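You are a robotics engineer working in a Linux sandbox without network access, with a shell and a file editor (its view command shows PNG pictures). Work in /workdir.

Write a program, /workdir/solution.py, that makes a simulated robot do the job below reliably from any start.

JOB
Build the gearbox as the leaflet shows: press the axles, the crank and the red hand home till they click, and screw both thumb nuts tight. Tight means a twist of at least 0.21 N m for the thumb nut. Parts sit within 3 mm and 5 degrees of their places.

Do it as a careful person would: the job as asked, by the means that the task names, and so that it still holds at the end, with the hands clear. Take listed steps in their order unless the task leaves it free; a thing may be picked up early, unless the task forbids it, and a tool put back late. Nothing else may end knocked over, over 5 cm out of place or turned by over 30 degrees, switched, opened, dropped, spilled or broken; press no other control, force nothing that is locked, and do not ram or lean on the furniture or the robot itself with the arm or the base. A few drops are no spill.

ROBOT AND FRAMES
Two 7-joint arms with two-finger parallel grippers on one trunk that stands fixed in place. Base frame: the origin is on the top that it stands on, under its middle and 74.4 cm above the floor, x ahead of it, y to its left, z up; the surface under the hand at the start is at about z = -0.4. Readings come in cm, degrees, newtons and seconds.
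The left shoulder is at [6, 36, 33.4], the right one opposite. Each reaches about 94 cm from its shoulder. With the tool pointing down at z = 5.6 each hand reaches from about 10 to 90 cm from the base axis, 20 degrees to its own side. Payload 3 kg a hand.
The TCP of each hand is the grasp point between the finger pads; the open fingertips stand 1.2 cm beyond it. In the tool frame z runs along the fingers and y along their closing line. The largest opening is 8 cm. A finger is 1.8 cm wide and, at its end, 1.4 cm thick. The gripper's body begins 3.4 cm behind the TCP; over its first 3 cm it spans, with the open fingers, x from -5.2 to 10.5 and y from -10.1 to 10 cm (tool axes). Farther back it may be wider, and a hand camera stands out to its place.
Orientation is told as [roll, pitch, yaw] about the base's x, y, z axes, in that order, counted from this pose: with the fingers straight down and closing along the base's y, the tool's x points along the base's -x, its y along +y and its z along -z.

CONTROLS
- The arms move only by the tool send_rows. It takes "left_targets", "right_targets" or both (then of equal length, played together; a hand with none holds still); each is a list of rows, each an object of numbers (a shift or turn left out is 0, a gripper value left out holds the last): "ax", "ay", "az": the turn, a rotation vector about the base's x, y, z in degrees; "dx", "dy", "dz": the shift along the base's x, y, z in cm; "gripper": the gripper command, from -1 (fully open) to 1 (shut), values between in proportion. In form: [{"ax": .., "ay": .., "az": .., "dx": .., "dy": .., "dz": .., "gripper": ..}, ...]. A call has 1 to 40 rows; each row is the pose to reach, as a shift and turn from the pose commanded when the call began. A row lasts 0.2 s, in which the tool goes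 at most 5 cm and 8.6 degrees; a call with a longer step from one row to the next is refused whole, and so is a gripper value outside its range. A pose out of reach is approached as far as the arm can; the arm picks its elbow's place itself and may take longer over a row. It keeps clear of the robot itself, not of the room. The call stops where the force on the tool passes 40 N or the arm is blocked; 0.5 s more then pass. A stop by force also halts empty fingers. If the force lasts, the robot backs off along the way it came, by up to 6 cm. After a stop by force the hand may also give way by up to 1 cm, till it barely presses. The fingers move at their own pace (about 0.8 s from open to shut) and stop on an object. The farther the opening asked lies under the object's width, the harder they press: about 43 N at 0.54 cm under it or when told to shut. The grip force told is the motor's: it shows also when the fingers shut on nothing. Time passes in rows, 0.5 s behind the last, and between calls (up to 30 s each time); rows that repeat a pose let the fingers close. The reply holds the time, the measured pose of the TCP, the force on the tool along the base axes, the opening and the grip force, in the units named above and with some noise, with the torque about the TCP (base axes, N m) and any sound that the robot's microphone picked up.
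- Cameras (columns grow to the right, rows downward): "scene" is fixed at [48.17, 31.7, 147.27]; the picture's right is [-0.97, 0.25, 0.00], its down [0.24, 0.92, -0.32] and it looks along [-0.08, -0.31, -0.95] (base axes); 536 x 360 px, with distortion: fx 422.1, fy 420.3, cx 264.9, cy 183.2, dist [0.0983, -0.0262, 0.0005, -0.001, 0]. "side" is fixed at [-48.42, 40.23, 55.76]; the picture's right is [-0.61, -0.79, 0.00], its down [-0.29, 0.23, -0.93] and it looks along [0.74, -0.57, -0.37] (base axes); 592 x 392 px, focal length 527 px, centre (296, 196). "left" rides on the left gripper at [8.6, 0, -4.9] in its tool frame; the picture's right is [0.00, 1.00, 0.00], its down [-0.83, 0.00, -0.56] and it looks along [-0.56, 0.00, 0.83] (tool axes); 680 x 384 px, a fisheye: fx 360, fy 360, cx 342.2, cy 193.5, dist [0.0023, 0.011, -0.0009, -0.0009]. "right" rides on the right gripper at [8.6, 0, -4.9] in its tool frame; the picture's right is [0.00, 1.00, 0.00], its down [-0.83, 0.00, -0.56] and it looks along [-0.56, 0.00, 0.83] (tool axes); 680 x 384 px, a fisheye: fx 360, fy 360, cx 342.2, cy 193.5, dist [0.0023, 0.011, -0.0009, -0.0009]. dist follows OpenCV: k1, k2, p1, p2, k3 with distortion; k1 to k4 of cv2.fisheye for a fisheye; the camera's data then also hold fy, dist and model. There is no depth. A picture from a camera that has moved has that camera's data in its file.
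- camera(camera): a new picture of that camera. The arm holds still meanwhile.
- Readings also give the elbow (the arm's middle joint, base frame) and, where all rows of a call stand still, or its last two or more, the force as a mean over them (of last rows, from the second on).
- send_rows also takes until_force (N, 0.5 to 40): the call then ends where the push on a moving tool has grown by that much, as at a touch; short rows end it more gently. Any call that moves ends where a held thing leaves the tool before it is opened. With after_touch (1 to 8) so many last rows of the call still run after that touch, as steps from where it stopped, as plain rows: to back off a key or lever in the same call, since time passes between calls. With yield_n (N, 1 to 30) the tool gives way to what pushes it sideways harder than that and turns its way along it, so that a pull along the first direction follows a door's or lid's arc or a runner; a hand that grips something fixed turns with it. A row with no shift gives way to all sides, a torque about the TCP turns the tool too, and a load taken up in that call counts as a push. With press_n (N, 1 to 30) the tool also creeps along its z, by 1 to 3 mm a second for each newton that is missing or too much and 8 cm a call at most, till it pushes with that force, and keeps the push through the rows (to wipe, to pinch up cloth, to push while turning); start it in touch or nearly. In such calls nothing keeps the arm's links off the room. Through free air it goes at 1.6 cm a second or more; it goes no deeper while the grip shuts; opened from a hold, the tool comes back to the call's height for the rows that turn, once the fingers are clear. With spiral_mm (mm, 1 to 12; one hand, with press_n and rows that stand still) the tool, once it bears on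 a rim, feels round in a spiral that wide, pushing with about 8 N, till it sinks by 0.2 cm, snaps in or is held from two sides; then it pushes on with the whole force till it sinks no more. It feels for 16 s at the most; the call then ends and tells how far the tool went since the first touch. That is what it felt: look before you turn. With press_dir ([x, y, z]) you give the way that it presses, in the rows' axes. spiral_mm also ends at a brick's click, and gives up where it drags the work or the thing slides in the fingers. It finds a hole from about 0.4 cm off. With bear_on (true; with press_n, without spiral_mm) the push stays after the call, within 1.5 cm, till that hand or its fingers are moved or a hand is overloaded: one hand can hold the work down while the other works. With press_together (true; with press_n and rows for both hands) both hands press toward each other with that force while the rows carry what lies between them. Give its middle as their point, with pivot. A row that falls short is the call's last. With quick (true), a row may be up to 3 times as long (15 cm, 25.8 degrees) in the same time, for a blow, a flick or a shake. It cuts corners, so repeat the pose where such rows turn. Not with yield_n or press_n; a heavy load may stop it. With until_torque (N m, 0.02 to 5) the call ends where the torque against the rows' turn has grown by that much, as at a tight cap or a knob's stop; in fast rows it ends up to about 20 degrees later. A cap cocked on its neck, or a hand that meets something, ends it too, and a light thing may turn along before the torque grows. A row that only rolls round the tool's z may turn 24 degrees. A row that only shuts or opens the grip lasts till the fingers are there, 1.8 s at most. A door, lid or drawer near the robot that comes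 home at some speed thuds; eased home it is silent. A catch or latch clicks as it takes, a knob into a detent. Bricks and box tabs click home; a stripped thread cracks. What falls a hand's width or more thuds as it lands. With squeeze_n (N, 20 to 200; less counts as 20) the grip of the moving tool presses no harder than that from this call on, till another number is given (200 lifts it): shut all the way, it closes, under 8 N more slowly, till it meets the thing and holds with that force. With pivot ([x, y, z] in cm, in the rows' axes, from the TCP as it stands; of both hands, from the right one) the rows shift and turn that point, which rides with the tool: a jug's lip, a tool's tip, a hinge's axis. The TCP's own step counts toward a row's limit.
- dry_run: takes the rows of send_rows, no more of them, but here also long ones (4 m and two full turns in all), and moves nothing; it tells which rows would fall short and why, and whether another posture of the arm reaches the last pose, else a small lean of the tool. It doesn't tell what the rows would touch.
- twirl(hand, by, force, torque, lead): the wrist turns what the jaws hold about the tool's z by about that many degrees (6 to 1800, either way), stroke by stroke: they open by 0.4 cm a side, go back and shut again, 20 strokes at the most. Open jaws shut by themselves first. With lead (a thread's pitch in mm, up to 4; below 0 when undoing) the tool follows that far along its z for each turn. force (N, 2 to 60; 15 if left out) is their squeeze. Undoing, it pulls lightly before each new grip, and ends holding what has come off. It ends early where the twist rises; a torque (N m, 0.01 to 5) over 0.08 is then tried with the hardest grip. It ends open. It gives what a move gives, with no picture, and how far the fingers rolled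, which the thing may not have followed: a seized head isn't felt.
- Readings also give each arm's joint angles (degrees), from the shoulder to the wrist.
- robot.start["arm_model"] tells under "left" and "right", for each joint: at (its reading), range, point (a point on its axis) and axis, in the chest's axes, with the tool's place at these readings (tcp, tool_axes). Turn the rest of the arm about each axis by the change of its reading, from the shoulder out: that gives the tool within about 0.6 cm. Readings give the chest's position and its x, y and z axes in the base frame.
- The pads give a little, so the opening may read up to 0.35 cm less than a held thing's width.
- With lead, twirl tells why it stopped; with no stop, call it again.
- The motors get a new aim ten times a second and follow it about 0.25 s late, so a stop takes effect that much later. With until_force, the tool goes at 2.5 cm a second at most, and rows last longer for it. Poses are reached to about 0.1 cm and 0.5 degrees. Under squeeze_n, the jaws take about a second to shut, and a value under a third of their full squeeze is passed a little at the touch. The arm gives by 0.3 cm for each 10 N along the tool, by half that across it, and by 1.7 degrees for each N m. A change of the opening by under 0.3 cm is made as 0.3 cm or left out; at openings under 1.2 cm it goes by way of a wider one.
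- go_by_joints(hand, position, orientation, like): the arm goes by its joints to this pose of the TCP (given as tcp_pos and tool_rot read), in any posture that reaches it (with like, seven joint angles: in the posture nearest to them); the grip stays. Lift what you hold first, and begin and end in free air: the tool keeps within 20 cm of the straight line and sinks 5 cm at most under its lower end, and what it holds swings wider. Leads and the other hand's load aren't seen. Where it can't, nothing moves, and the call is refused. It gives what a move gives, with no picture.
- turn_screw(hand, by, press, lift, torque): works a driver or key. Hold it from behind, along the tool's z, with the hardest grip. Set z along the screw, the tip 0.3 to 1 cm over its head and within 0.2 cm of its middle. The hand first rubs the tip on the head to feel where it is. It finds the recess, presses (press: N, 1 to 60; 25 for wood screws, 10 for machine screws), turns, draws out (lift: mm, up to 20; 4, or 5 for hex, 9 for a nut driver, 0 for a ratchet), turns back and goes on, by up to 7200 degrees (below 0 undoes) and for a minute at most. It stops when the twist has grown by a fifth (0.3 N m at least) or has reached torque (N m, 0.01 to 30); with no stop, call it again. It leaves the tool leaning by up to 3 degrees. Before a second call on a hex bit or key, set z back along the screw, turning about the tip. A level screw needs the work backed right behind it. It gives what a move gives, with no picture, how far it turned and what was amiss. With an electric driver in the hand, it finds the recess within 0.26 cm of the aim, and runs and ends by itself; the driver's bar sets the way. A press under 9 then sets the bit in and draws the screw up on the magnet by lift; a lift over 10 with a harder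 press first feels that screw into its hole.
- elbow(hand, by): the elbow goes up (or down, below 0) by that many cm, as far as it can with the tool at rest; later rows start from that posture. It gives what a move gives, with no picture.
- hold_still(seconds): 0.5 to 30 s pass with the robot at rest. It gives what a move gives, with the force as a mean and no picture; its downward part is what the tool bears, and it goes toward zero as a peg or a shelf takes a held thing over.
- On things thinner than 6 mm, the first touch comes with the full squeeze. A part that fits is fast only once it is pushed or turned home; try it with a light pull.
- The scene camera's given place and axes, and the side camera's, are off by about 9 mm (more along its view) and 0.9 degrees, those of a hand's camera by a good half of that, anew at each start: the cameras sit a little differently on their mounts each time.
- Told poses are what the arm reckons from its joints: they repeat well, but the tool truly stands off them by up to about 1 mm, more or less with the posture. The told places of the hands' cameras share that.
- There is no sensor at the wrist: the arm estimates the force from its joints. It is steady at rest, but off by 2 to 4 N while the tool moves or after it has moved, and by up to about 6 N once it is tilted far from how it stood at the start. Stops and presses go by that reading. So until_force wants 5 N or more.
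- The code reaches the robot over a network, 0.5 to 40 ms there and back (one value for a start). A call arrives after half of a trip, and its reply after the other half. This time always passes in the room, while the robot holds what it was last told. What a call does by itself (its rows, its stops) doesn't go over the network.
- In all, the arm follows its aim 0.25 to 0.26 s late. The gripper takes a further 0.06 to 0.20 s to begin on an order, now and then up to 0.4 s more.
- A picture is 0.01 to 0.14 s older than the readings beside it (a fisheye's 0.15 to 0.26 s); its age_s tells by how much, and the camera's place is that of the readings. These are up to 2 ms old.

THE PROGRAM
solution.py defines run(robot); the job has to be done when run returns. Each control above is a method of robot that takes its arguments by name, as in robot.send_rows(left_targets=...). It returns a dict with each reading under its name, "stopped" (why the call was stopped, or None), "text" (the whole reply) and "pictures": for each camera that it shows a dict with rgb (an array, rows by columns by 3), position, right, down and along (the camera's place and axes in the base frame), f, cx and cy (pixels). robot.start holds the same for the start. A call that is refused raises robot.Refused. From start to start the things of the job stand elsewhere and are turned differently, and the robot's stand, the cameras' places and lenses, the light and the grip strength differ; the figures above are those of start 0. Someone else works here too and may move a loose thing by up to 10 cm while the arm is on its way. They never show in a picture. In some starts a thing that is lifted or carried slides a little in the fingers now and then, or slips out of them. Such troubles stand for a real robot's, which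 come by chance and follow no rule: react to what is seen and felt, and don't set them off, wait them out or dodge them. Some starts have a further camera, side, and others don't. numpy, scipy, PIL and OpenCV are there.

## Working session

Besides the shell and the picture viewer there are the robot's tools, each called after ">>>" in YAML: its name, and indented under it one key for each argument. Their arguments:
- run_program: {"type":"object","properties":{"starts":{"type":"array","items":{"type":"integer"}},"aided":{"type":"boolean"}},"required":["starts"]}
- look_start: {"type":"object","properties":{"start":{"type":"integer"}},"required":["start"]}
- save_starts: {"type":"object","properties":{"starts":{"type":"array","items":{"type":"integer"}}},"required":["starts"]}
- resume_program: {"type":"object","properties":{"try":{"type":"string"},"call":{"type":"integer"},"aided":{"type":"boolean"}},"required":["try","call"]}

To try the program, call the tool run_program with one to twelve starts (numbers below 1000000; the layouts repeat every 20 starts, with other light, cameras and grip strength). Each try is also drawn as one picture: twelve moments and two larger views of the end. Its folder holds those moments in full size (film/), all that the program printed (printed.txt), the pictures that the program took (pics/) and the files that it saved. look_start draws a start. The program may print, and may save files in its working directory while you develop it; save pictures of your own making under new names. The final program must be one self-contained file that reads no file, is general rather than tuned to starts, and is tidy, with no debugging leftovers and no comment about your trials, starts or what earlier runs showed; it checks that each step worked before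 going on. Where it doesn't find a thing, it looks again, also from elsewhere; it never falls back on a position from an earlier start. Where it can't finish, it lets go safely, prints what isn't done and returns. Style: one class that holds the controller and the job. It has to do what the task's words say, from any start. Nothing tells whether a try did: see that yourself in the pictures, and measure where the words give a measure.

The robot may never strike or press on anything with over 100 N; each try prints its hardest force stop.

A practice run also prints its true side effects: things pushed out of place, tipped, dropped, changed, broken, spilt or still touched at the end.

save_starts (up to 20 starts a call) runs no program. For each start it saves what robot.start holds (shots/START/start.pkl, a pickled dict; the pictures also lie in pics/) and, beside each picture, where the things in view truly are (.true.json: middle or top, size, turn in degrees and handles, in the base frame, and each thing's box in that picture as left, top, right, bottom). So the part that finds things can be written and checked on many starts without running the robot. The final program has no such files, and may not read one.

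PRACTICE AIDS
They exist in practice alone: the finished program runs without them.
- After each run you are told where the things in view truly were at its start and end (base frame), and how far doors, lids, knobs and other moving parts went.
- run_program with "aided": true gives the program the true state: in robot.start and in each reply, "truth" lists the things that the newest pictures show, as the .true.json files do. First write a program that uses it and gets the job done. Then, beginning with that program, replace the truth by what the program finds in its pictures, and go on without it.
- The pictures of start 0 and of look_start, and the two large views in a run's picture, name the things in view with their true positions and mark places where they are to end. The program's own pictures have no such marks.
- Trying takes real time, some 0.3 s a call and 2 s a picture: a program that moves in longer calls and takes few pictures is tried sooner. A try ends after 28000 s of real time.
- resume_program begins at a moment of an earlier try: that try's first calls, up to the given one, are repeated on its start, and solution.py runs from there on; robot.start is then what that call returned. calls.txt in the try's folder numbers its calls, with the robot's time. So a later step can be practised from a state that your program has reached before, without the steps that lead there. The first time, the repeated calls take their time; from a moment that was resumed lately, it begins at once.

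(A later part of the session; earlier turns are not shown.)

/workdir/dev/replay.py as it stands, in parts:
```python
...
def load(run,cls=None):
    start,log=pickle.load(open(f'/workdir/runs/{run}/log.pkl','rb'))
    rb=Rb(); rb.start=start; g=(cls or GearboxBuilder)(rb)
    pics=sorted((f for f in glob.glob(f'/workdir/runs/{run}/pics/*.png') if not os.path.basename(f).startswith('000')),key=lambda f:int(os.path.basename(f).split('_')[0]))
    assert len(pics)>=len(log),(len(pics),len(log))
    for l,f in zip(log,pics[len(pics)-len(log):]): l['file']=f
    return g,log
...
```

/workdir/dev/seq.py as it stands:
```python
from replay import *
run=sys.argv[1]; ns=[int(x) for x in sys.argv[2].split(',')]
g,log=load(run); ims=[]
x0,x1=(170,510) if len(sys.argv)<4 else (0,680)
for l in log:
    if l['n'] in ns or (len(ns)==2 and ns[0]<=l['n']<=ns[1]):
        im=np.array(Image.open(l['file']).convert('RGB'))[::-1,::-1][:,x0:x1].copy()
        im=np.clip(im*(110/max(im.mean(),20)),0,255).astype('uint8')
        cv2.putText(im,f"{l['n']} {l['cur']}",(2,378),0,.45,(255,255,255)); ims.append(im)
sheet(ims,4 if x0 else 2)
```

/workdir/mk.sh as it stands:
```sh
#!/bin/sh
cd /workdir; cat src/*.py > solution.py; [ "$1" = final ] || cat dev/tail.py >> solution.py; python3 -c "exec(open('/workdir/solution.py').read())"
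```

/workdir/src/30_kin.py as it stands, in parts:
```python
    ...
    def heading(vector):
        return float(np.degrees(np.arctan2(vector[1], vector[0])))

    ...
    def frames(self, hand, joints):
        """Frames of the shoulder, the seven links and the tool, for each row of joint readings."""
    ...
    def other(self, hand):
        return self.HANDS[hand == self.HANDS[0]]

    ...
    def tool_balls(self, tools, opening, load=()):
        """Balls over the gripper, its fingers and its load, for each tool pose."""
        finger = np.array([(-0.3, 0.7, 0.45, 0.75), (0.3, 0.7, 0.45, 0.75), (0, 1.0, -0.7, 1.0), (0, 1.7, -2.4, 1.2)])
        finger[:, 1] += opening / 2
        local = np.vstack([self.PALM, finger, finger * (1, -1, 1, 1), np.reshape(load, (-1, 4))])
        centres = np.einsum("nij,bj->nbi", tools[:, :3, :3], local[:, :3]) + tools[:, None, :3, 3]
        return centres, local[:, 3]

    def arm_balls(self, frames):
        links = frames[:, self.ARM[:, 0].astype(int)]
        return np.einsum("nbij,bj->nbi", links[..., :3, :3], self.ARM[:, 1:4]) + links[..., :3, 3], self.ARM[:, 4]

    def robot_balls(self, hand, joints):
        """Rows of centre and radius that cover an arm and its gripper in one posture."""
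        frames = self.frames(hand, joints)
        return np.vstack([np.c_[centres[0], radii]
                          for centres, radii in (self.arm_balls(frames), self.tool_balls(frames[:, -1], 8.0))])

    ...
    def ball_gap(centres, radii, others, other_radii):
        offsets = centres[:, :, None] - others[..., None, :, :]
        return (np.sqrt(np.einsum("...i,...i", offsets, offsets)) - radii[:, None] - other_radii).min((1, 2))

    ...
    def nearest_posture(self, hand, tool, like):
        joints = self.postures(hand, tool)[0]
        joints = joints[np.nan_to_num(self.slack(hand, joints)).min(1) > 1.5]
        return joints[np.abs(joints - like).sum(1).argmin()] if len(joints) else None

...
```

```bash
cd /workdir && for s in 23 24; do grep -E "Setback|Error|END" runs/030_start$s/printed.txt | cut -c1-200; done; awk '/^STEP .* crank/{p=1} p' runs/030_start25/printed.txt | cut -c1-210 | head -80; echo; awk '/^STEP .* axle 8/{p=1} /^STEP .* short/{p=0} p' runs/030_start24/printed.txt | cut -c1-210
```

```text
Setback: the tall collar is not in the fingers
Setback: the tall collar is not where it was
Setback: the tall collar is not where it was
Setback: the tall collar is not where it was
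Setback: the tall collar is not where it was
Setback: the tall collar is not where it was
    raise self.Setback("no way")
<run_path>.GearboxBuilder.Setback: no way
END real 333
Setback: the short collar is not in the fingers
Setback: the short collar is not where it was
Setback: the short collar is not where it was
Setback: the short collar is not where it was
Setback: the short collar is not where it was
Setback: the short collar is not where it was
    raise self.Setback("no way")
<run_path>.GearboxBuilder.Setback: no way
END real 242
STEP 405 crank -8.175 t 555.6 real 685 base [32.21 21.3  -0.65] -97.44
  pick crank left [49.26 74.01  0.43] cost 0.33 [ -50.   31.    6.  115.    0.   39. -150.]
    #406 l send  [31.55 35.99 69.36] [0.1 9.9 0. ] F [ 2.8  0.4 -1.3] Tz -0.02 op 6.8 0.0  
    #407 r go_b  [49.09 -9.59 44.92] [ 2.   4.6 49.1] F [-2.6 -0.9 -0.4] Tz -0.16 op 6.16 0.1  
    #408 r go_b  [ 31.61 -36.01  69.31] [ 0.1 10.   0. ] F [-1.  -2.3  0.6] Tz -0.15 op 6.16 0.0  
    #409 l go_b  [55.83 56.12 42.6 ] [ -7.5   1.9 -53.3] F [ 1.3 -0.7  1.1] Tz -0.12 op 6.8 0.0  
    #410 l go_b  [48.36 76.21  7.73] [   0.1   -6.  -105.5] F [0.9 1.  0.7] Tz -0.07 op 6.8 0.1  
    #412 look
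    #413 l send  [48.37 75.77  3.79] [   0.1   -5.9 -104.9] F [3.2 0.4 2.1] Tz -0.2 op 6.8 0.1  
    #414 l send {'until_force': 12} [48.38 75.74  0.69] [   0.1   -5.9 -104.9] F [ 0.9 -0.2  1.8] Tz -0.1 op 6.8 0.1  
    #415 l send {'squeeze_n': 200} [48.37 75.77  0.69] [   0.1   -5.9 -104.9] F [ 1.1 -0.6  1.4] Tz -0.15 op 4.86 34.8  
    #417 look
    #418 l send  [48.34 75.77  3.76] [   0.1   -5.9 -104.9] F [ 1.7  0.  -1.2] Tz -0.12 op 4.86 35.1  
    #419 l send  [48.47 76.17  7.68] [   0.1   -5.9 -104.9] F [ 1.2 -1.6  0. ] Tz -0.09 op 4.86 34.8  
  picked at [49.34 74.    0.43] belief 0.9 held [-1.4   1.4   0.41]
    #420 l go_b  [63.19 44.02 86.56] [ 53.8  44.2 -92.9] F [-1.4 -1.  -1.2] Tz -0.06 op 4.86 34.8  
    #421 l go_b  [76.22 12.03 40.  ] [  14.8   28.5 -113.3] F [ 1.4 -1.1  0. ] Tz 0.22 op 4.86 35.4  
    #422 l go_b  [55.28 -5.92  6.47] [  -0.4   58.1 -120.3] F [-0.3 -0.6 -0.6] Tz 0.06 op 4.86 35.0  
    #423 l send  [57.   -2.97  4.31] [  -0.4   58.  -120.3] F [-0.3 -3.1  0.4] Tz 0.13 op 4.86 35.0  
    #424 l send {'until_force': 8} [56.98 -2.98  1.56] [  -0.4   58.  -120.3] F [ 0.  -1.9  0.5] Tz 0.2 op 4.86 34.6 the force on the tool changed by as much as was asked 
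    #426 look
    #427 l send  [56.98 -2.98  1.56] [  -0.4   58.  -120.3] F [ 0.5 -1.9  0. ] Tz 0.21 op 6.55 0.1  
    #428 l send  [55.26 -5.9   6.35] [   0.1   58.3 -119.9] F [-0.4 -1.2  0.6] Tz -0.07 op 6.55 0.0  
    #430 look
  pick crank right [57.99 -4.02 -0.68] cost 0.11 [ 32.  32.   0. 114.   0.  34.  67.]
    #431 r send  [ 31.53 -36.03  69.31] [ 0.1 10.   0. ] F [-0.6 -2.6  2. ] Tz -0.11 op 3.96 0.1  
    #432 l go_b  [59.08 17.53 40.21] [  5.1  26.3 -47.5] F [ 0.2 -1.3  1.3] Tz -0.05 op 6.55 0.0  
    #433 l go_b  [31.43 36.05 69.38] [ 0. 10.  0.] F [ 0.6 -0.9 -0.5] Tz -0.07 op 6.55 0.1  
    #434 r go_b  [57.99 -4.04  7.72] [ -0.1  -0.2 -35.6] F [-1.7 -1.6  3.1] Tz -0.05 op 3.96 0.2  
    #436 look
Setback: the crank is not where it was
  pick crank right [57.99 -4.02 -0.68] cost 0.01 [ 32.  32.   0. 114.   0.  34.  67.]
    #437 r send  [57.99 -4.06  7.76] [ -0.1  -0.2 -35.6] F [-1.8 -1.7  2.9] Tz -0.06 op 3.96 0.1  
    #438 r go_b  [57.99 -4.06  7.76] [ -0.1  -0.2 -35.6] F [-1.8 -1.5  3. ] Tz -0.05 op 3.96 0.1  
    #440 look
Setback: the crank is not where it was
  pick crank right [57.99 -4.02 -0.68] cost 0.01 [ 32.  32.   0. 114.   0.  34.  67.]
    #441 r send  [57.99 -4.06  7.76] [ -0.1  -0.2 -35.6] F [-1.7 -1.7  2.9] Tz -0.05 op 3.96 0.1  
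    #442 r go_b  [57.99 -4.06  7.76] [ -0.1  -0.2 -35.6] F [-1.8 -1.7  3. ] Tz -0.07 op 3.96 0.0  
    #444 look
Setback: the crank is not where it was
  pick crank right [57.99 -4.02 -0.68] cost 0.01 [ 32.  32.   0. 114.   0.  34.  67.]
    #445 r send  [57.99 -4.06  7.76] [ -0.1  -0.2 -35.6] F [-1.8 -1.7  3. ] Tz -0.05 op 3.96 0.1  
    #446 r go_b  [57.99 -4.06  7.76] [ -0.1  -0.2 -35.6] F [-1.8 -1.7  2.9] Tz -0.06 op 3.96 0.1  
    #448 look
Setback: the crank is not where it was
  pick crank right [57.99 -4.02 -0.68] cost 0.01 [ 32.  32.   0. 114.   0.  34.  67.]
    #449 r send  [57.99 -4.06  7.76] [ -0.1  -0.2 -35.6] F [-1.7 -1.7  3. ] Tz -0.05 op 3.96 0.1  
    #450 r go_b  [57.99 -4.06  7.76] [ -0.1  -0.2 -35.6] F [-1.8 -1.7  2.9] Tz -0.07 op 3.96 0.0  
    #452 look
Setback: the crank is not where it was
Traceback (most recent call last):
  File "solution.py", line 1274, in run
    try: g.build()
         ~~~~~~~^^
  File "solution.py", line 1194, in build
    self.do_step(self.steps[0])
    ~~~~~~~~~~~~^^^^^^^^^^^^^^^
  File "solution.py", line 1251, in do_step
    print('STEP',self.n,step.name,step.x,'t',self.state['time'],'real',round(time.time()-self.t0),'base',self.base.pose[:3,3],round(self.heading(self.base.pose[:3,0]),2)); return super().do_step(step)
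                                                                                                                                                                                   ~~~~~~~~~~~~~~~^^^^^^
  File "solution.py", line 1189, in do_step
    raise self.Setback("no way")
<run_path>.GearboxBuilder.Setback: no way

END real 752
                                                                                                                                                                                                                  

STEP 103 axle 8.175 t 135.7 real 162 base [29.77 16.93 -0.7 ] 76.64
  pick axle right [37.67 37.94 -0.18] cost 0.58 [ 60.  49.   8.  82.  -3.  30. -12.]
    #104 r send  [ 31.59 -35.98  69.32] [ 0.1 10.1  0.1] F [-0.8  0.  -1.1] Tz 0.08 op 2.62 0.1  
    #105 l go_b  [45.89 16.88 39.07] [ -3.7   3.3 -74.3] F [ 0.   0.6 -1.1] Tz -0.16 op 2.0 0.0  
    #106 l go_b  [31.56 36.04 69.34] [0.1 9.7 0. ] F [-0.3  0.9 -2.1] Tz -0.02 op 2.0 0.1  
    #107 r go_b  [58.64 -1.54 47.73] [-1.3 -4.1 40. ] F [ 0.5  0.6 -0.8] Tz 0.13 op 2.62 0.0  
    #108 r go_b  [37.35 36.48 12.7 ] [  0.1 -19.8  78.1] F [0.8 1.  0.1] Tz 0.16 op 2.62 0.1  
    #110 look ([38.5, 41.8, 3.6], 168.0, 0, [-0.1, 7.4])
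    #111 r send  [37.61 37.95  8.94] [  0.2 -19.8  78. ] F [ 0.2 -1.5  1.6] Tz 0.22 op 2.62 0.1  
    #112 r send {'until_force': 12} [37.65 37.89  5.92] [  0.2 -19.8  78. ] F [0.1 0.8 0.9] Tz 0.08 op 2.62 0.1  
    #113 r send {'squeeze_n': 200} [37.65 37.89  5.91] [  0.2 -19.8  78. ] F [0.5 0.5 1.3] Tz 0.1 op 0.8 21.8  
    #115 look ([38.5, 41.8, 3.6], 168.0, 0, [-0.1, 7.4])
    #116 r send  [37.6  37.92  8.98] [  0.2 -19.8  78. ] F [ 0.5 -0.5 -1.2] Tz 0.12 op 0.8 21.7  
    #117 r send  [37.33 36.47 12.7 ] [  0.2 -19.8  78. ] F [-0.4  0.5 -0.5] Tz 0.16 op 0.8 21.9  
  picked at [37.64 38.01 -0.18] belief 0.75 held [1.95 0.   5.78]
    #118 r go_b  [43.3  34.09 23.94] [-21.9 -41.8  90.6] F [-1.2  1.6 -0.6] Tz 0.12 op 0.8 22.2  
    #119 r go_b  [31.64 24.73 10.35] [  0.3 -19.7  61.5] F [-0.1  1.7 -0.2] Tz 0.13 op 0.8 22.4  
    #121 look ([27.9, 9.0, 3.8], 122.0, 1, [0.1, 7.6])
    #122 r send  [31.49 24.87  7.79] [  0.3 -19.7  61. ] F [1.5 0.5 0.5] Tz 0.18 op 0.8 22.4  
    #124 look ([27.9, 9.0, 3.8], 122.0, 1, [0.1, 7.6])
    #125 r send {'until_force': 7} [31.55 24.86  6.72] [  0.2 -20.   61. ] F [1.4 1.  6. ] Tz 0.25 op 0.8 22.5  
  foot 1.3471108169223527
    #126 r send  [31.54 24.87  6.52] [  0.2 -19.9  61. ] F [ 1.5 -0.5  9.7] Tz 0.2 op 0.8 21.9  
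  foot 1.1468722125201198
    #127 r send  [31.53 24.84  6.18] [  0.3 -20.1  61. ] F [0.5 0.3 8.8] Tz 0.16 op 0.8 22.2  {'heard': 'snap'}
  foot 0.8074093805637714
    #129 look ([27.9, 9.0, 3.8], 122.0, 0, [0.1, 7.6])
    #130 r send  [31.54 24.86  6.18] [  0.3 -19.8  61. ] F [0.2 0.4 1.8] Tz 0.13 op 0.8 21.5  
  foot 0.8066936467784762
    #131 r send  [31.53 24.83  6.13] [  0.3 -19.8  61. ] F [0.  0.3 1. ] Tz 0.14 op 2.0 0.1  
    #132 r send  [31.55 24.8  11.37] [  0.3 -19.8  61. ] F [-0.8  0.6 -0.4] Tz 0.04 op 2.0 0.1  
    #134 look ([27.9, 9.0, 3.8], 122.0, 0, [0.1, 7.6])
```

```bash
cd /workdir && grep -E "DRY|no station" runs/030_start22/printed.txt | cut -c1-330 | head -12
```

```text
DRY left (30, -30, 3) (10, -35, 3) 0 0 left hand would fall short: row 9, 10, 11, 12, 13, 14, 15, 16, 17, 18, 19, 20, 21, 22, 23, 24, 25, 26, 27, 28, 29, 30, 31, 32, 33, 34, 35, 36, 37, 38, 39, 40 (row 9: the arm would meet the robot's body; short by 0.7 cm and 0.0 degrees; no clear posture reaches the last pose from here)
DRY left (30, -12, 3) (10, -32, 3) 0 0 left hand would fall short: row 26, 27, 28, 29, 30, 31, 32, 33, 34, 35, 36, 37, 38, 39, 40 (row 26: the arm would meet the robot's body; short by 1.0 cm and 0.0 degrees; no clear posture reaches the last pose from here)
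DRY left (25, 0, 3) (5, 0, 3) 0 0 left hand would fall short: row 24, 25, 26, 27, 28, 29, 30, 31, 32, 33, 34, 35, 36, 37, 38, 39, 40 (row 24: the arm would meet the robot's body; short by 0.6 cm and 0.0 degrees; no clear posture reaches the last pose from here)
DRY left (18, -14, 3) (-2, -14, 3) 0 0 left hand would fall short: row 24, 25, 26, 27, 28, 29, 30, 31, 32, 33, 34, 35, 36, 37, 38, 39, 40 (row 24: the arm would meet the robot's body; short by 0.4 cm and 0.0 degrees; another posture of the arm reaches the last pose)
DRY left (30, -30, 12) (10, -35, 12) 0 0 left hand would fall short: row 15, 16, 17, 18, 19, 20, 21, 22, 23, 24, 25, 26, 27, 28, 29, 30, 31, 32, 33, 34, 35, 36, 37, 38, 39, 40 (row 15: the arm would meet the other arm; short by 0.5 cm and 0.0 degrees; no clear posture reaches the last pose from here)
DRY left (30, -12, 12) (10, -32, 12) 0 0 left hand would fall short: row 28, 29, 30, 31, 32, 33, 34, 35, 36, 37, 38, 39, 40 (row 28: the arm would meet the other arm; short by 0.7 cm and 0.0 degrees; no clear posture reaches the last pose from here)
DRY left (25, 0, 12) (5, 0, 12) 0 0 left hand would fall short: row 30, 31, 32, 33, 34, 35, 36, 37, 38, 39, 40 (row 30: the arm would meet the robot's body; short by 0.8 cm and 0.0 degrees; no clear posture reaches the last pose from here)
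DRY left (18, -14, 12) (-2, -14, 12) 0 0 left hand would fall short: row 28, 29, 30, 31, 32, 33, 34, 35, 36, 37, 38, 39, 40 (row 28: the arm would meet the robot's body; short by 0.5 cm and 0.0 degrees; another posture of the arm reaches the last pose)
DRY left (30, -10, 20) (30, -45, 30) 0 0 left hand would fall short: row 34, 35, 36, 37, 38, 39, 40 (row 34: the arm is stretched; short by 0.3 cm and 0.0 degrees; no clear posture reaches the last pose from here)
DRY left (30, -10, 30) (30, -40, 40) 0 0 left hand would fall short: row 36, 37, 38, 39, 40 (row 36: the arm is stretched; short by 1.0 cm and 0.0 degrees; no clear posture reaches the last pose from here; it does with the tool turned by [-30.0, 0.0, 0.0] degrees about the base axes)
DRY left (30, -30, 3) (10, -35, 3) 45 0 left hand would fall short: row 13, 14, 15, 16, 17, 18, 19, 20, 21, 22, 23, 24, 25, 26, 27, 28, 29, 30, 31, 32, 33, 34, 35, 36, 37, 38, 39, 40 (row 13: the arm would meet the robot's body; short by 0.5 cm and 0.0 degrees; no clear posture reaches the last pose from here)
DRY left (30, -12, 3) (10, -32, 3) 45 0 left hand would fall short: row 19, 20, 21, 22, 23, 24, 25, 26, 27, 28, 29, 30, 31, 32, 33, 34, 35, 36, 37, 38, 39, 40 (row 19: the arm would meet the robot's body; short by 0.5 cm and 0.0 degrees; no clear posture reaches the last pose from here)
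```

```bash
cd /workdir/dev && python3 seq.py 030_start25 412,417,426,430,436 && cat > t_dry.py <<'E'
from why import *
import re
g,log=load('030_start22'); g.walls=np.array([[1,0,-500.]]); g.margin[:]=99
for h,P,J,JO,r in pickle.load(open('/workdir/runs/030_start22/dry.pkl','rb')):
    m=re.search(r'\(row (\d+): ([^;]*)',r['text']); k=int(m[1])-2 if m else 39; k=max(k,0)
    j=J
    for p in P[:k+1]:
        n=g.nearest_posture(h,p,j); j=n if n is not None else j
    fr=g.frames(h,j); a=g.arm_balls(fr); t=g.tool_balls(np.array([P[k]]),4.); ob=g.robot_balls(g.other(h),JO)
    gap=lambda x,B: g.ball_gap(*x,B[:,:3],B[:,3])[0]
    print(P[k][:3,3].round(1),round(g.heading(-P[k][:3,0])),(m[2] if m else 'free')[-12:],'mast %.1f %.1f'%(gap(t,g.MAST),gap(a,g.MAST)) if abs(P[0][0,3]-30)>1 else 'link0 %.1f %.1f rest %.1f %.1f'%(gap(t,ob[:2]),gap(a,ob[:2]),gap(t,ob[2:]),gap(a,ob[2:])))
E
python3 t_dry.py | sort -k6,6 -s | sort -t']' -k2,2 | awk '{print}' | grep -v stretched | sed 's/  */ /g' | awk '/mast/{m=m"\n"$0;next}{print}END{print m}'
```

```text
[ 21.8 -32.1 3. ] -135 he other arm link0 3.0 6.5 rest 3.8 4.0
[ 19.7 -32.6 12. ] -135 he other arm link0 4.9 11.4 rest 1.7 1.9
[ 16.7 -25.3 12. ] -135 he other arm link0 6.6 11.7 rest 1.8 0.3
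[ 17.2 -24.8 3. ] -135 robot's body link0 1.7 5.9 rest 3.0 2.1
[ 20.8 -32.3 12. ] -45 he other arm link0 3.9 12.0 rest -0.6 2.8
[ 18.7 -23.3 12. ] -45 he other arm link0 4.3 13.6 rest 0.4 2.8
[ 24.4 -31.4 3. ] -45 robot's body link0 1.9 8.8 rest 3.0 6.7
[ 20.8 -21.2 3. ] -45 robot's body link0 2.1 10.3 rest 3.3 6.4
[ 22.3 -31.9 12. ] -90 he other arm link0 3.8 13.0 rest -0.7 4.1
[ 16.7 -25.3 12. ] -90 he other arm link0 4.6 11.7 rest 1.1 0.3
[ 18.2 -23.8 3. ] -90 robot's body link0 1.6 7.1 rest 2.9 3.3
[ 25.9 -31. 3. ] -90 robot's body link0 2.1 10.2 rest 3.3 8.2
[ 23.3 -31.7 12. ] 0 he other arm link0 4.6 13.7 rest -0.3 5.1
[ 16.7 -25.3 12. ] 0 he other arm link0 5.1 11.7 rest 1.2 0.3
[ 17.7 -24.3 3. ] 0 robot's body link0 1.0 6.5 rest 2.3 2.7
[ 26.4 -30.9 3. ] 0 robot's body link0 1.9 10.6 rest 4.0 8.8
[ 20.8 -32.3 12. ] 135 he other arm link0 3.9 12.0 rest -0.6 2.8
[ 18.7 -23.3 12. ] 135 he other arm link0 4.3 13.6 rest 0.4 2.8
[ 24.4 -31.4 3. ] 135 robot's body link0 1.9 8.8 rest 3.0 6.7
[ 20.8 -21.2 3. ] 135 robot's body link0 2.1 10.3 rest 3.3 6.4
[ 21.3 -32.2 3. ] 180 he other arm link0 2.0 6.1 rest 3.1 3.5
[ 16.7 -25.3 12. ] 180 he other arm link0 5.1 11.7 rest 1.3 0.3
[ 19.7 -32.6 12. ] 180 he other arm link0 5.6 11.4 rest 1.1 1.9
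[ 18.7 -23.3 3. ] 180 robot's body link0 2.9 7.8 rest 3.6 3.9
[ 19.7 -22.3 12. ] 45 he other arm link0 5.1 14.6 rest 0.7 4.1
[ 27.4 -30.6 12. ] 45 he other arm link0 8.8 16.7 rest 5.3 8.7
[ 30. -38.7 28.2] 45 he shoulder) link0 22.0 30.4 rest 9.3 10.7
[ 30. -36.2 38.7] 45 he shoulder) link0 30.2 39.1 rest 12.5 1.7
[ 24.4 -31.4 3. ] 45 robot's body link0 1.7 8.8 rest 3.8 6.7
[ 21.3 -20.7 3. ] 45 robot's body link0 1.8 10.9 rest 4.1 7.0
[ 22.8 -31.8 12. ] 90 he other arm link0 4.2 13.3 rest -0.2 4.6
[ 16.7 -25.3 12. ] 90 he other arm link0 4.6 11.7 rest 1.1 0.3
[ 25.9 -31. 3. ] 90 robot's body link0 2.1 10.2 rest 3.3 8.2
[ 18.7 -23.3 3. ] 90 robot's body link0 2.3 7.8 rest 3.6 3.9

[ 5. 0. 12.] -135 free mast -2.4 -0.1
[8.6 0. 3. ] -135 robot's body mast -3.3 -1.0
[ 1.6 -14. 3. ] -135 robot's body mast 1.3 -0.8
[ 0.1 -14. 12. ] -135 robot's body mast 3.4 -0.5
[ 5. 0. 12.] -45 free mast -2.4 -0.1
[8.6 0. 3. ] -45 robot's body mast -3.3 -1.0
[ 0.6 -14. 12. ] -90 robot's body mast -0.0 -0.2
[10.6 0. 12. ] -90 robot's body mast -1.5 5.5
[ 2.1 -14. 3. ] -90 robot's body mast -1.8 -0.5
[13.7 0. 3. ] -90 robot's body mast -3.2 2.0
[13.7 0. 3. ] 0 robot's body mast -2.3 2.0
[10.6 0. 12. ] 0 robot's body mast -2.3 5.5
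[ 6.7 -14. 3. ] 0 robot's body mast 0.1 2.4
[ 4.7 -14. 12. ] 0 robot's body mast 2.6 2.5
[ 5. 0. 12.] 135 free mast -2.4 -0.1
[8.6 0. 3. ] 135 robot's body mast -3.3 -1.0
[ 1.6 -14. 3. ] 180 robot's body mast -1.6 -0.8
[ 5.5 0. 12. ] 180 robot's body mast -2.1 0.4
[8.6 0. 3. ] 180 robot's body mast -2.5 -1.0
[ 0.1 -14. 12. ] 180 robot's body mast 0.8 -0.5
[ 9.1 0. 12. ] 45 robot's body mast -2.5 3.9
[10.6 0. 3. ] 45 robot's body mast -3.1 -0.1
[ 9.8 -14. 3. ] 45 robot's body mast 1.2 2.3
[ 9.3 -14. 12. ] 45 robot's body mast 4.1 3.1
[10.6 0. 12. ] 90 robot's body mast -1.5 5.5
[13.2 0. 3. ] 90 robot's body mast -3.0 1.6
[ 1.6 -14. 3. ] 90 robot's body mast 3.0 -0.8
[ -0.5 -14. 12. ] 90 robot's body mast 4.7 -0.8
```

View /workdir/v/a.png

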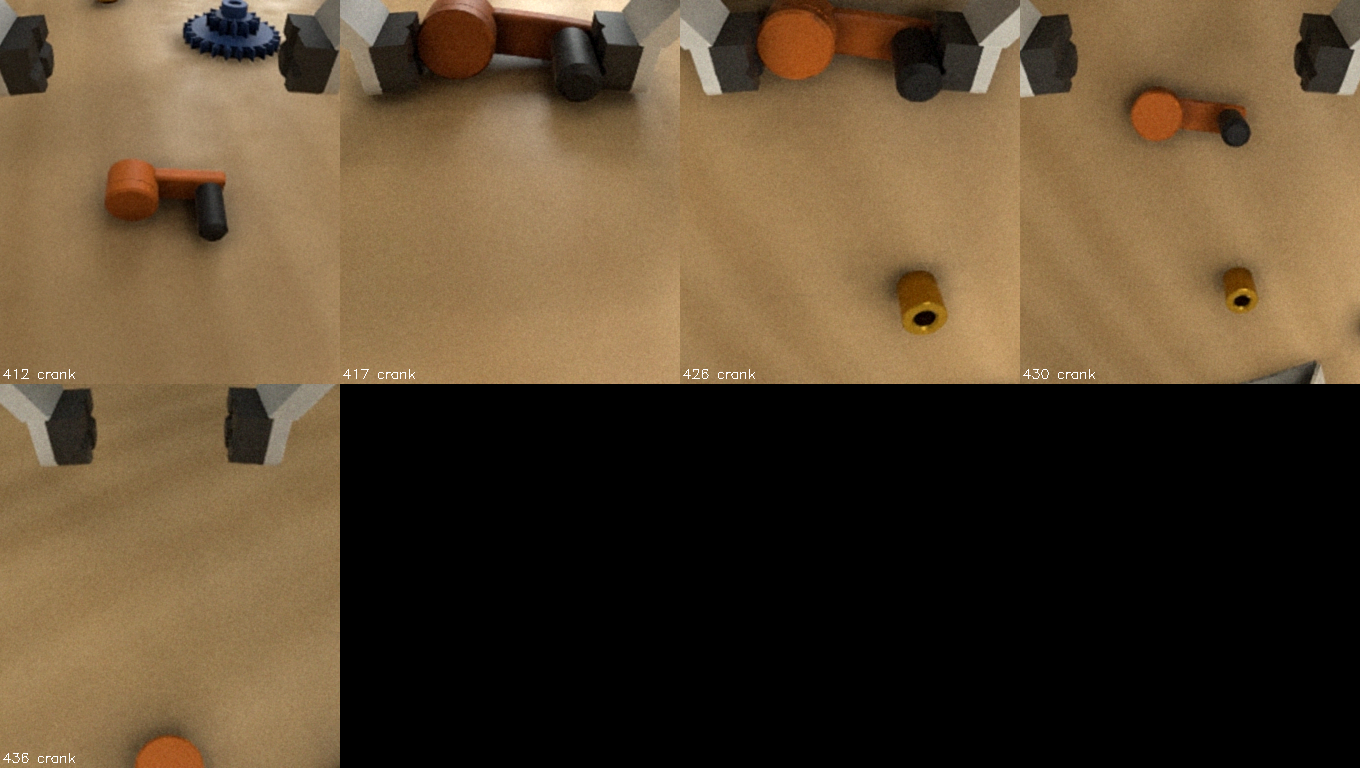

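```bash
cd /workdir && echo "030_start25 405" > dev/resume.txt && cat > dev/patch.py <<'E'
self.steps=[SimpleNamespace(name=n,x=x,entry=e,home=h,how=w) for n,x,e,h,w in self.STEPS[16:18]]
E
sed -n '403,407p' runs/030_start25/calls.txt | cut -c1-150; ./mk.sh
```

```text
403 554.4 s send_rows
404 555.6 s hold_still
405 555.7 s camera
406 557.5 s send_rows
407 559.4 s go_by_joints
```

>>> resume_program:
  try: "030_start25"
  call: 405
  aided: true

```text
start 25: the program ran to its end; ended at 1204 s after 282 calls; force stops 0; side effects: none; picture: runs/031_start25/film.png
truly, at the start (base frame, cm): gearbox base middle [32.2, 21.3, 4.7], turned -97.0 degrees; short brass collar middle [33.5, -16.3, -0.2], turned 73.0 degrees; short brass collar middle [20.8, 26.0, -0.2], turned 25.0 degrees; medium brass collar middle [59.3, 7.0, 0.4], turned -9.0 degrees; tall brass collar middle [9.4, 20.1, 0.9], turned -91.0 degrees; input pinion middle [30.8, 70.8, 2.8], turned -78.0 degrees; double gear middle [29.7, -2.3, 1.5], turned -81.0 degrees; double gear middle [38.7, 60.5, 0.9], turned -52.0 degrees; output gear middle [10.4, -10.5, 2.0], turned -178.0 degrees; pillar sleeve middle [51.1, 57.9, 2.0], turned -26.0 degrees; pillar sleeve middle [21.5, -15.4, 2.0], turned -165.0 degrees; wooden bridge middle [45.5, 23.5, -0.2], turned -94.0 degrees; scale ring middle [47.0, -11.0, -0.2], turned 14.0 degrees; steel axle middle [14.2, 64.5, 3.7], turned -146.0 degrees; steel axle middle [16.4, 61.2, 3.7], turned -146.0 degrees; steel axle middle [18.6, 57.9, 3.7], turned -146.0 degrees
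truly, at the end (base frame, cm): gearbox base middle [32.1, 21.4, 4.7], turned -98.0 degrees; short brass collar middle [33.3, 29.5, 1.8], turned -178.0 degrees; short brass collar middle [20.8, 26.0, -0.2], turned 25.0 degrees; medium brass collar middle [59.3, 7.0, 0.4], turned -9.0 degrees; tall brass collar middle [30.9, 13.3, 2.9], turned -94.0 degrees; input pinion middle [33.3, 29.5, 5.8], turned -166.0 degrees; double gear middle [29.7, -2.3, 1.5], turned -81.0 degrees; double gear middle [38.7, 60.5, 0.9], turned -52.0 degrees; output gear middle [30.9, 13.3, 7.2], turned -107.0 degrees; pillar sleeve middle [30.0, 7.0, 4.0], turned -53.0 degrees; pillar sleeve middle [34.2, 35.8, 4.0], turned -165.0 degrees; wooden bridge middle [32.1, 21.4, 7.2], turned -98.0 degrees; scale ring middle [30.9, 13.4, 8.1], turned 50.0 degrees; steel axle middle [33.2, 29.5, 3.9], turned 127.0 degrees; steel axle middle [30.9, 13.3, 3.9], turned 142.0 degrees; steel axle middle [18.6, 57.9, 3.7], turned -146.0 degrees
```

```bash
cd /workdir && grep -vE "look|^[a-z_ ]+:|^$" runs/031_start25/printed.txt | sed -E 's/ +/ /g; s/\{.until_torque.: 0.2\}/UT/; s/\{.squeeze_n.: ([0-9]+)\}/sq\1/; s/ r send//; s/\[-209. 119.\]//' | cut -c1-150 | head -110
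```

```text
STEP 405 nut -14.48 t 553.9 real 0 base [32.21 21.3 -0.65] -97.44
 pick nut right [51.95 16.69 -0.68] cost 0.07 [49. 45. 0. 90. -0. 45. 32.]
 #406 [31.13 13.16 15.2 ] [-0.1 0. 97.7] F [-0.6 -1.9 -0.8] Tz -0.14 op 4.75 0.1 
 #407 r go_b [51.96 16.7 7.87] [-0.2 0. 16.4] F [-2.4 -3.3 0.7] Tz -0.16 op 4.75 0.0 
 #410 [51.9 16.67 3.93] [-0.2 0. 16.5] F [-0.8 -3.1 1. ] Tz -0.06 op 4.75 0.0 
 #411 {'until_force': 12} [51.94 16.74 0.89] [-0.2 0. 16.5] F [-0.1 -1. -0.1] Tz -0.01 op 4.75 0.1 
 #412 sq200 [51.94 16.74 0.88] [-0.2 0. 16.5] F [-0.4 -1.1 -0.3] Tz -0.02 op 2.92 34.5 
 #415 [51.93 16.69 3.93] [-0.2 0. 16.5] F [-0.7 -1.7 -1. ] Tz -0.13 op 2.92 34.8 
 #416 [51.92 16.64 7.84] [-0.2 0.1 16.5] F [ 0.1 -1.6 -1. ] Tz -0.17 op 2.92 35.5 
 picked at [51.93 16.67 -0.68] belief 0.95 held [ 0.03 -0. 1.57]
 #417 r go_b [34.06 35.66 14.75] [-0.1 -0.1 82.5] F [-1.4 -2.5 0.6] Tz -0.14 op 2.92 35.4 
 #420 [34.14 35.72 12.14] [-0.1 -0.1 82.4] F [-1. -1.9 1.1] Tz -0.08 op 2.92 35.0 
 #423 {'until_force': 7} [34.09 35.78 10.91] [-0.1 -0.1 82.4] F [-1.2 -1.9 0.9] Tz -0.07 op 2.92 35.1 
 foot 10.039176046091942
 #424 {'until_force': 7} [34.08 35.76 10.02] [-0.1 -0.1 82.4] F [-2. -2.3 2.9] Tz -0.09 op 2.92 34.9 the force on the tool changed by as much as was a
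 foot 9.149176046091942
 #427 [34.08 35.76 10.02] [-0.1 -0.1 82.4] F [-2. -2.3 2.4] Tz -0.09 op 3.92 0.0 
 #428 [34.11 35.77 10.01] [ 0. 0.2 -95.3] F [-1.2 -0.8 0.4] Tz -0.08 op 3.92 0.0 
 t 582.7 real 45 [ 49.8 62.4 31.6 62.4 -31.4 62.9 -183.4] 
 #429 sq20 [34.08 35.79 10. ] [ 0. 0.2 -95.8] F [-1.2 -1.4 0.7] Tz -0.08 op 2.95 17.5 
 Tz -0.07 [-0.07, -0.07, -0.07]
 #433 UT [34.04 35.73 9.91] [ -0.1 0.2 -35.7] F [-1.8 -1.7 0.3] Tz -0.09 op 2.95 19.9 
 t 590.5 real 71 [ 79.2 59. -17.2 63.1 17.3 60.2 97.1] 
 Tz -0.077 [-0.07, -0.09, -0.07]
 #439 [34.04 35.73 9.91] [ -0.1 0.2 -35.6] F [-2.2 -1.8 0.4] Tz -0.05 op 3.92 0.0 
 #440 [34.01 35.76 9.89] [ -0.2 0. -103.6] F [-1.7 -2.5 1.9] Tz -0.15 op 3.92 0.0 
 t 598.8 real 95 [ 50.5 62.1 30.4 62.4 -30.1 62.6 -175.6] 
 #441 sq20 [34.08 35.75 9.9 ] [ -0.1 0.1 -103.6] F [-1.4 -3. 1.8] Tz -0.11 op 2.95 17.5 
 Tz -0.11 [-0.11, -0.12, -0.1]
 #445 UT [34.1 35.68 9.81] [ -0.1 0. -44.2] F [-1.4 -6.8 0.9] Tz -0.12 op 2.95 20.1 
 t 607.8 real 128 [ 80. 59.3 -18.6 63.1 18.4 60.3 105.1] 
 Tz -0.11 [-0.11, -0.11, -0.11]
 #451 [34.09 35.68 9.8 ] [ -0.1 0. -44.4] F [-1.2 -2.7 0.3] Tz -0.09 op 3.92 0.1 
 #452 [34.13 35.75 9.83] [ -0.2 -0.1 -103.2] F [-1.3 -4. 0.3] Tz -0.3 op 3.92 0.0 
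 t 616.8 real 155 [ 50.3 62.5 30.9 62. -30.5 63. -176. ] 
 #453 sq20 [34.1 35.77 9.85] [ -0.2 0. -103.5] F [-1.3 -3.8 1.8] Tz -0.24 op 2.95 20.9 
 Tz -0.24 [-0.22, -0.25, -0.25]
 #457 UT [34.14 35.71 9.82] [ -0.1 -0.1 -176.8] F [-2.3 -4.2 0.7] Tz -0.12 op 2.95 20.4 the torque grew by the amount asked 
 t 623.2 real 179 [ 56. 59.7 20.4 63.1 -20.1 60.4 -106.2] 
 Tz -0.12 [-0.12, -0.12, -0.12]
 #463 [34.14 35.71 9.82] [ -0.1 -0.1 -176.8] F [-2.2 -3.4 0.5] Tz -0.12 op 3.92 0.0 
 #464 [34.17 35.71 9.78] [ 0. -0.4 121.6] F [-1.8 -3.1 1. ] Tz 0.03 op 3.92 0.0 
 t 629.6 real 198 [ 61.5 58.1 11.2 63.9 -10.8 58.7 -48.5] 
 #465 [34.17 35.73 9.83] [ -0.1 0. 117.9] F [-2.8 -2.8 1. ] Tz 0.04 op 3.92 0.0 
 t 630.9 real 199 [ 62.1 58.2 10.5 63.4 -10.4 59.2 -44.9] 
 Tz 0.047 [0.05, 0.04, 0.05, 0.05, 0.05, 0.04]
 #472 sq200 [34.1 35.71 9.82] [ 0.1 0. 118. ] F [-4.2 -4.5 1.3] Tz 0.05 op 2.92 35.2 
 Tz 0.047 [0.05, 0.06, 0.06, 0.05, 0.03, 0.03]
 #479 [34.1 35.71 9.82] [ 0. 0. 116.1] F [-2.9 -2.2 1.9] Tz -0.08 op 2.92 35.1 
 t 645.0 real 238 [ 62.2 58.1 10.2 63.5 -10.1 59.3 -43.2] 
 Tz -0.085 [-0.08, -0.07, -0.1, -0.09]
 #484 [34.1 35.71 9.82] [ 0. 0. 114.1] F [-1.6 -2.2 0.5] Tz 0.0 op 2.92 35.3 
 t 650.0 real 256 [ 62.4 58.1 9.9 63.5 -9.8 59.2 -41.3] 
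 Tz -0.005 [0.0, 0.0, -0.01, -0.01]
 #489 [34.1 35.71 9.82] [ 0. 0. 112.1] F [-1.5 -2.9 1.3] Tz -0.02 op 2.92 35.3 
 t 655.1 real 273 [ 62.6 58.1 9.6 63.5 -9.5 59.1 -39.5] 
 Tz -0.035 [-0.02, -0.04, -0.04, -0.04]
 #494 [34.1 35.71 9.82] [ 0. 0. 109.9] F [-0.9 -2.8 0.9] Tz -0.05 op 2.92 34.9 
 t 660.1 real 292 [ 62.8 58. 9.3 63.5 -9.2 59.1 -37.4] 
 Tz -0.07 [-0.05, -0.08, -0.08, -0.07]
 #499 [34.1 35.71 9.82] [ 0. 0. 108.] F [-0.9 -2.8 3. ] Tz -0.05 op 2.92 35.4 
 t 665.1 real 313 [ 63. 58. 9. 63.6 -8.9 59.1 -35.6] 
 Tz -0.055 [-0.05, -0.05, -0.06, -0.06]
 #504 [34.1 35.71 9.82] [ 0. 0. 106.] F [-0.7 -2.7 2.8] Tz -0.06 op 2.92 34.9 
 t 670.1 real 331 [ 63.2 58. 8.7 63.6 -8.6 59. -33.8] 
 Tz -0.068 [-0.07, -0.06, -0.08, -0.06]
 #509 [34.1 35.71 9.82] [ 0. 0. 104.1] F [-1.2 -3.1 2.7] Tz -0.08 op 2.92 34.6 
 t 675.1 real 349 [ 63.4 57.9 8.4 63.6 -8.3 59. -31.9] 
 Tz -0.1 [-0.1, -0.1, -0.11, -0.09]
 #514 [34.1 35.71 9.82] [ 0. 0. 102.] F [-1.5 -2.8 2.5] Tz -0.06 op 2.92 34.9 
 t 680.2 real 368 [ 63.6 57.9 8.1 63.6 -8. 59. -30.1] 
 Tz -0.057 [-0.06, -0.05, -0.06, -0.06]
 #519 [34.1 35.71 9.81] [ 0. 0. 93.9] F [-0.8 -2.5 2.4] Tz -0.06 op 2.92 35.5 
 t 686.4 real 389 [ 64.4 57.8 6.8 63.7 -6.7 58.9 -22.4] 
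 Tz -0.073 [-0.06, -0.07, -0.08, -0.08]
 #524 [34.1 35.71 9.81] [ 0. 0. 85.9] F [-2.7 -5.6 3. ] Tz -0.18 op 2.92 35.0 
 t 692.6 real 410 [ 65.1 57.8 5.6 63.6 -5.5 58.9 -14.9] 
 Tz -0.202 [-0.2, -0.2, -0.2, -0.21]
 #529 [34.09 35.71 9.81] [ 0. 0. 77.8] F [-1.4 -1.5 0.3] Tz -0.1 op 2.92 35.5 
 t 698.8 real 431 [65.9 57.7 4.3 63.6 -4.3 58.9 -7.4] 
 Tz -0.108 [-0.11, -0.11, -0.11, -0.1]
 #534 [34.09 35.71 9.8 ] [ 0. 0.1 69.9] F [-3.9 -6. 2.7] Tz -0.15 op 2.92 35.0 
 t 705.0 real 451 [66.7 57.8 3. 63.4 -3. 59. 0. ] 
 Tz -0.175 [-0.18, -0.18, -0.17, -0.17]
 #539 [34.09 35.71 9.8 ] [-0.1 0.1 61.9] F [-2.2 -4.1 0.4] Tz -0.07 op 2.92 35.0 
 t 711.2 real 473 [67.5 57.7 1.8 63.4 -1.9 59. 7.5] 
 Tz -0.082 [-0.08, -0.08, -0.07, -0.1]
 #544 [34.09 35.71 9.8 ] [ 0. 0.1 53.9] F [-1.6 -3.3 0.9] Tz -0.17 op 2.92 34.9 
 t 717.4 real 495 [68.2 57.7 0.6 63.4 -0.6 59. 14.9] 
 Tz -0.178 [-0.18, -0.17, -0.18, -0.18]
 foot 8.929265550250054
 #551 [34.1 35.71 9.79] [ 0. 0.1 53.9] F [-1.5 -3.2 0.9] Tz -0.18 op 4.21 0.0 
 #552 [34.11 35.65 15.62] [ 0. 0. 53.9] F [ 0. -1.5 1.6] Tz -0.08 op 4.21 0.1 
STEP 554 nut 14.48 t 726.0 real 517 base [32.19 21.34 -0.7 ] -97.48
 pick nut left [46.73 48.55 -0.66] cost 0.14 [-17. 12. 0. 151. -0. 17. -44.]
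 #555 l send [31.51 35.96 69.34] [ 0.2 9.9 -0.1] F [ 0.7 -1.6 -0.6] Tz -0.08 op 4.82 0.1 
 #556 r go_b [55.06 -2.6 50.82] [-0.8 4.8 26.9] F [-1.1 -2.5 -0.7] Tz -0.12 op 4.21 0.3 
 #557 r go_b [ 31.64 -35.93 69.31] [ 0.1 10.1 0. ] F [-0.3 -2.3 0.8] Tz -0.19 op 4.21 0.0 
 #558 l go_b [46.74 48.5 7.87] [ -0.1 0.2 -26.9] F [1. 0.8 2.6] Tz 0.06 op 4.82 0.0 
 #561 l send [46.75 48.56 3.89] [ -0.1 0.2 -26.9] F [-0.9 -2. 1.2] Tz -0.06 op 4.82 0.1 
 #562 l send {'until_force': 12} [46.78 48.57 0.87] [ -0.1 0.2 -26.9] F [0.3 0.4 0. ] Tz 0.06 op 4.82 0.1 
 #563 l send sq200 [46.78 48.58 0.87] [ -0.1 0.2 -27.3] F [ 1.4 0.1 -0.1] Tz 0.08 op 2.92 35.6 
 #566 l send [46.73 48.57 3.81] [ -0.1 0.2 -27.3] F [-0.6 0.9 -0.3] Tz 0.0 op 2.92 35.3 
 #567 l send [46.74 48.55 7.87] [ -0.1 0.2 -27.3] F [ 0.2 0.8 -0.9] Tz -0.07 op 2.92 35.0 
 picked at [46.75 48.55 -0.66] belief 0.95 held [0.01 0. 1.53]
 #568 l go_b [30.25 6.95 14.63] [ -0.2 0.3 -97.3] F [1.2 1.2 0.4] Tz -0.03 op 2.92 34.4 
 #571 l send [30.38 6.95 12.04] [ -0.2 0.3 -97.3] F [ 0.9 0.6 -0.8] Tz 0.08 op 2.92 34.8 
 #574 l send {'until_force': 7} [30.36 6.97 10.86] [ -0.2 0.3 -97.3] F [-0.1 -0.9 0.5] Tz -0.02 op 2.92 35.4 
 foot 10.023435421252733
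 #575 l send {'until_force': 7} [30.31 6.97 10. ] [ -0.3 0.3 -97.3] F [-0.7 0.9 1.6] Tz -0.16 op 2.92 34.6 the force on the tool changed by as much as
```

```bash
cd /workdir && grep -vE "look|^[a-z_ ]+:|^$" runs/031_start25/printed.txt | sed -E 's/ +/ /g; s/\{.until_torque.: 0.2\}/UT/; s/\{.squeeze_n.: ([0-9]+)\}/sq\1/; s/ l send//; s/\[-209. 119.\]//; s/\{.by.*1.25\}//' | tail -n +111 | grep -v "^ t " | cut -c1-170 | awk '/^ Tz/{printf " =>%s\n",$2;next}{printf "%s%s",(last~/^ Tz/?"":"\n"),$0}{last=$0}' | grep -v '^$'
```

```text
 foot 9.163447089753248
 #578 l twir  [30.3 6.95 9.65] [ -0.6 0.1 122.4] F [1.1 0.5 1.6] Tz -0.1 op 4.54 0.1 {'fingers rolled': 1040.0, 'strokes': 7}
 #581 l twir  [30.32 6.97 9.34] [ 0.2 0.3 111.4] F [ 0.5 -0.6 1.4] Tz -0.23 op 4.54 0.1 {'fingers rolled': 910.0, 'strokes': 6}
 #584 l twir  [30.19 6.94 9.47] [ 0. 0. 162.5] F [0.4 0.6 1.3] Tz -0.15 op 4.61 0.1 the twist at the wrist rose to the torque asked for {'fingers rolled': 304.0, 'strokes
 #587 l twir  [30.01 6.98 9.58] [ 0. 0.3 159.5] F [0.5 0.3 0.4] Tz -0.15 op 4.5 0.1 the twist at the wrist rose to the torque asked for {'fingers rolled': 362.0, 'strokes
 #590 l twir  [29.99 6.94 9.49] [-0.4 0.4 78.9] F [1.1 0.4 0.6] Tz -0.11 op 4.5 0.1 {'fingers rolled': 620.0, 'strokes': 7}
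 #593 l twir  [30.02 7.01 9.47] [ 0. -0.9 -42.4] F [-1.8 0.1 1.7] Tz -0.19 op 4.54 0.0 the twist at the wrist rose to the torque asked for {'fingers rolled': 482.0, 'stro
 #596 [30.02 7.01 9.47] [ 0. -0.9 -42.4] F [-1.7 0.1 1.6] Tz -0.19 op 3.92 0.0 
 #597 [30.03 6.97 9.51] [ -0.1 -0.9 -101.1] F [ 0.6 -0.3 -0.1] Tz -0.12 op 3.92 0.0 
 #598 [30.01 6.92 9.49] [ -0.1 -0.9 -104.8] F [ 0.1 -1. 0.9] Tz -0.12 op 3.92 0.1  =>-0.112
 #605 sq200 [29.99 6.93 9.48] [ -0.1 -0.9 -104.8] F [-1.2 -0.1 1.3] Tz -0.08 op 2.88 35.0  =>-0.15
 #612 [30. 6.94 9.48] [ 0. -0.9 -106.4] F [ 0. -0.4 1.5] Tz 0.01 op 2.88 35.3  =>-0.158
 #617 [29.99 6.95 9.48] [ 0. -0.9 -108.4] F [1.5 1. 0.2] Tz 0.03 op 2.92 35.1  =>-0.148
 #622 [30. 6.96 9.48] [ 0. -0.9 -110.3] F [1.2 1.2 0.8] Tz 0.16 op 2.92 34.9  =>0.002
 #627 [30. 7.01 9.49] [ 0. -0.9 -112.2] F [ 0.9 -1.8 -1.8] Tz 0.17 op 2.92 35.1  =>-0.02
 #632 [30.01 7.03 9.49] [ 0. -0.9 -114.2] F [ 0.8 -1.2 -0.3] Tz 0.24 op 2.92 34.5  =>0.035
 #637 [30.02 7.05 9.49] [ 0. -0.9 -116.2] F [ 0.6 -1.5 0.6] Tz 0.24 op 2.92 35.5  =>0.065
 #642 [30.03 7.06 9.49] [ 0. -0.9 -118.4] F [-0.6 0.9 2.7] Tz 0.05 op 2.92 34.9  =>-0.08
 #647 [30.03 7.07 9.5 ] [ 0. -0.9 -120.2] F [0.1 1.3 1.5] Tz 0.01 op 2.92 35.3  =>-0.095
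 #652 [30.05 7.08 9.5 ] [ 0. -0.9 -128.5] F [ 1.6 -0.5 0. ] Tz 0.02 op 2.92 34.9  =>-0.118
 #657 [30.04 7.06 9.51] [ 0. -0.9 -136.2] F [ 2.2 -2.1 0.8] Tz 0.14 op 2.88 35.0  =>-0.075
 #662 [30.04 7.05 9.51] [ 0. -0.9 -144.6] F [ 0.1 -1. 2.7] Tz 0.02 op 2.92 34.9  =>-0.128
 #667 [30.04 7.05 9.51] [ 0. -0.9 -152.1] F [ 1.4 -0.7 1.8] Tz 0.18 op 2.92 35.1  =>-0.005
 #672 [30.03 7.04 9.52] [ 0. -0.9 -160.4] F [ 0.4 -1.8 -0.1] Tz -0.02 op 2.92 35.7  =>-0.185
 #677 [30.06 7.04 9.52] [ 0. -0.9 -168.2] F [ 0.6 0.3 -0.2] Tz 0.03 op 2.92 34.6  =>-0.178
 foot 8.673362530509275
 #684 [30.04 7.02 9.51] [ 0. -0.8 -168.6] F [1.5 0.3 0.3] Tz -0.15 op 4.21 0.0 
 #685 [29.99 7.07 15.66] [ 0.1 -0.9 -168.6] F [ 1.6 -0.6 -0.2] Tz -0.1 op 4.21 0.0 
END real 1757
 
```

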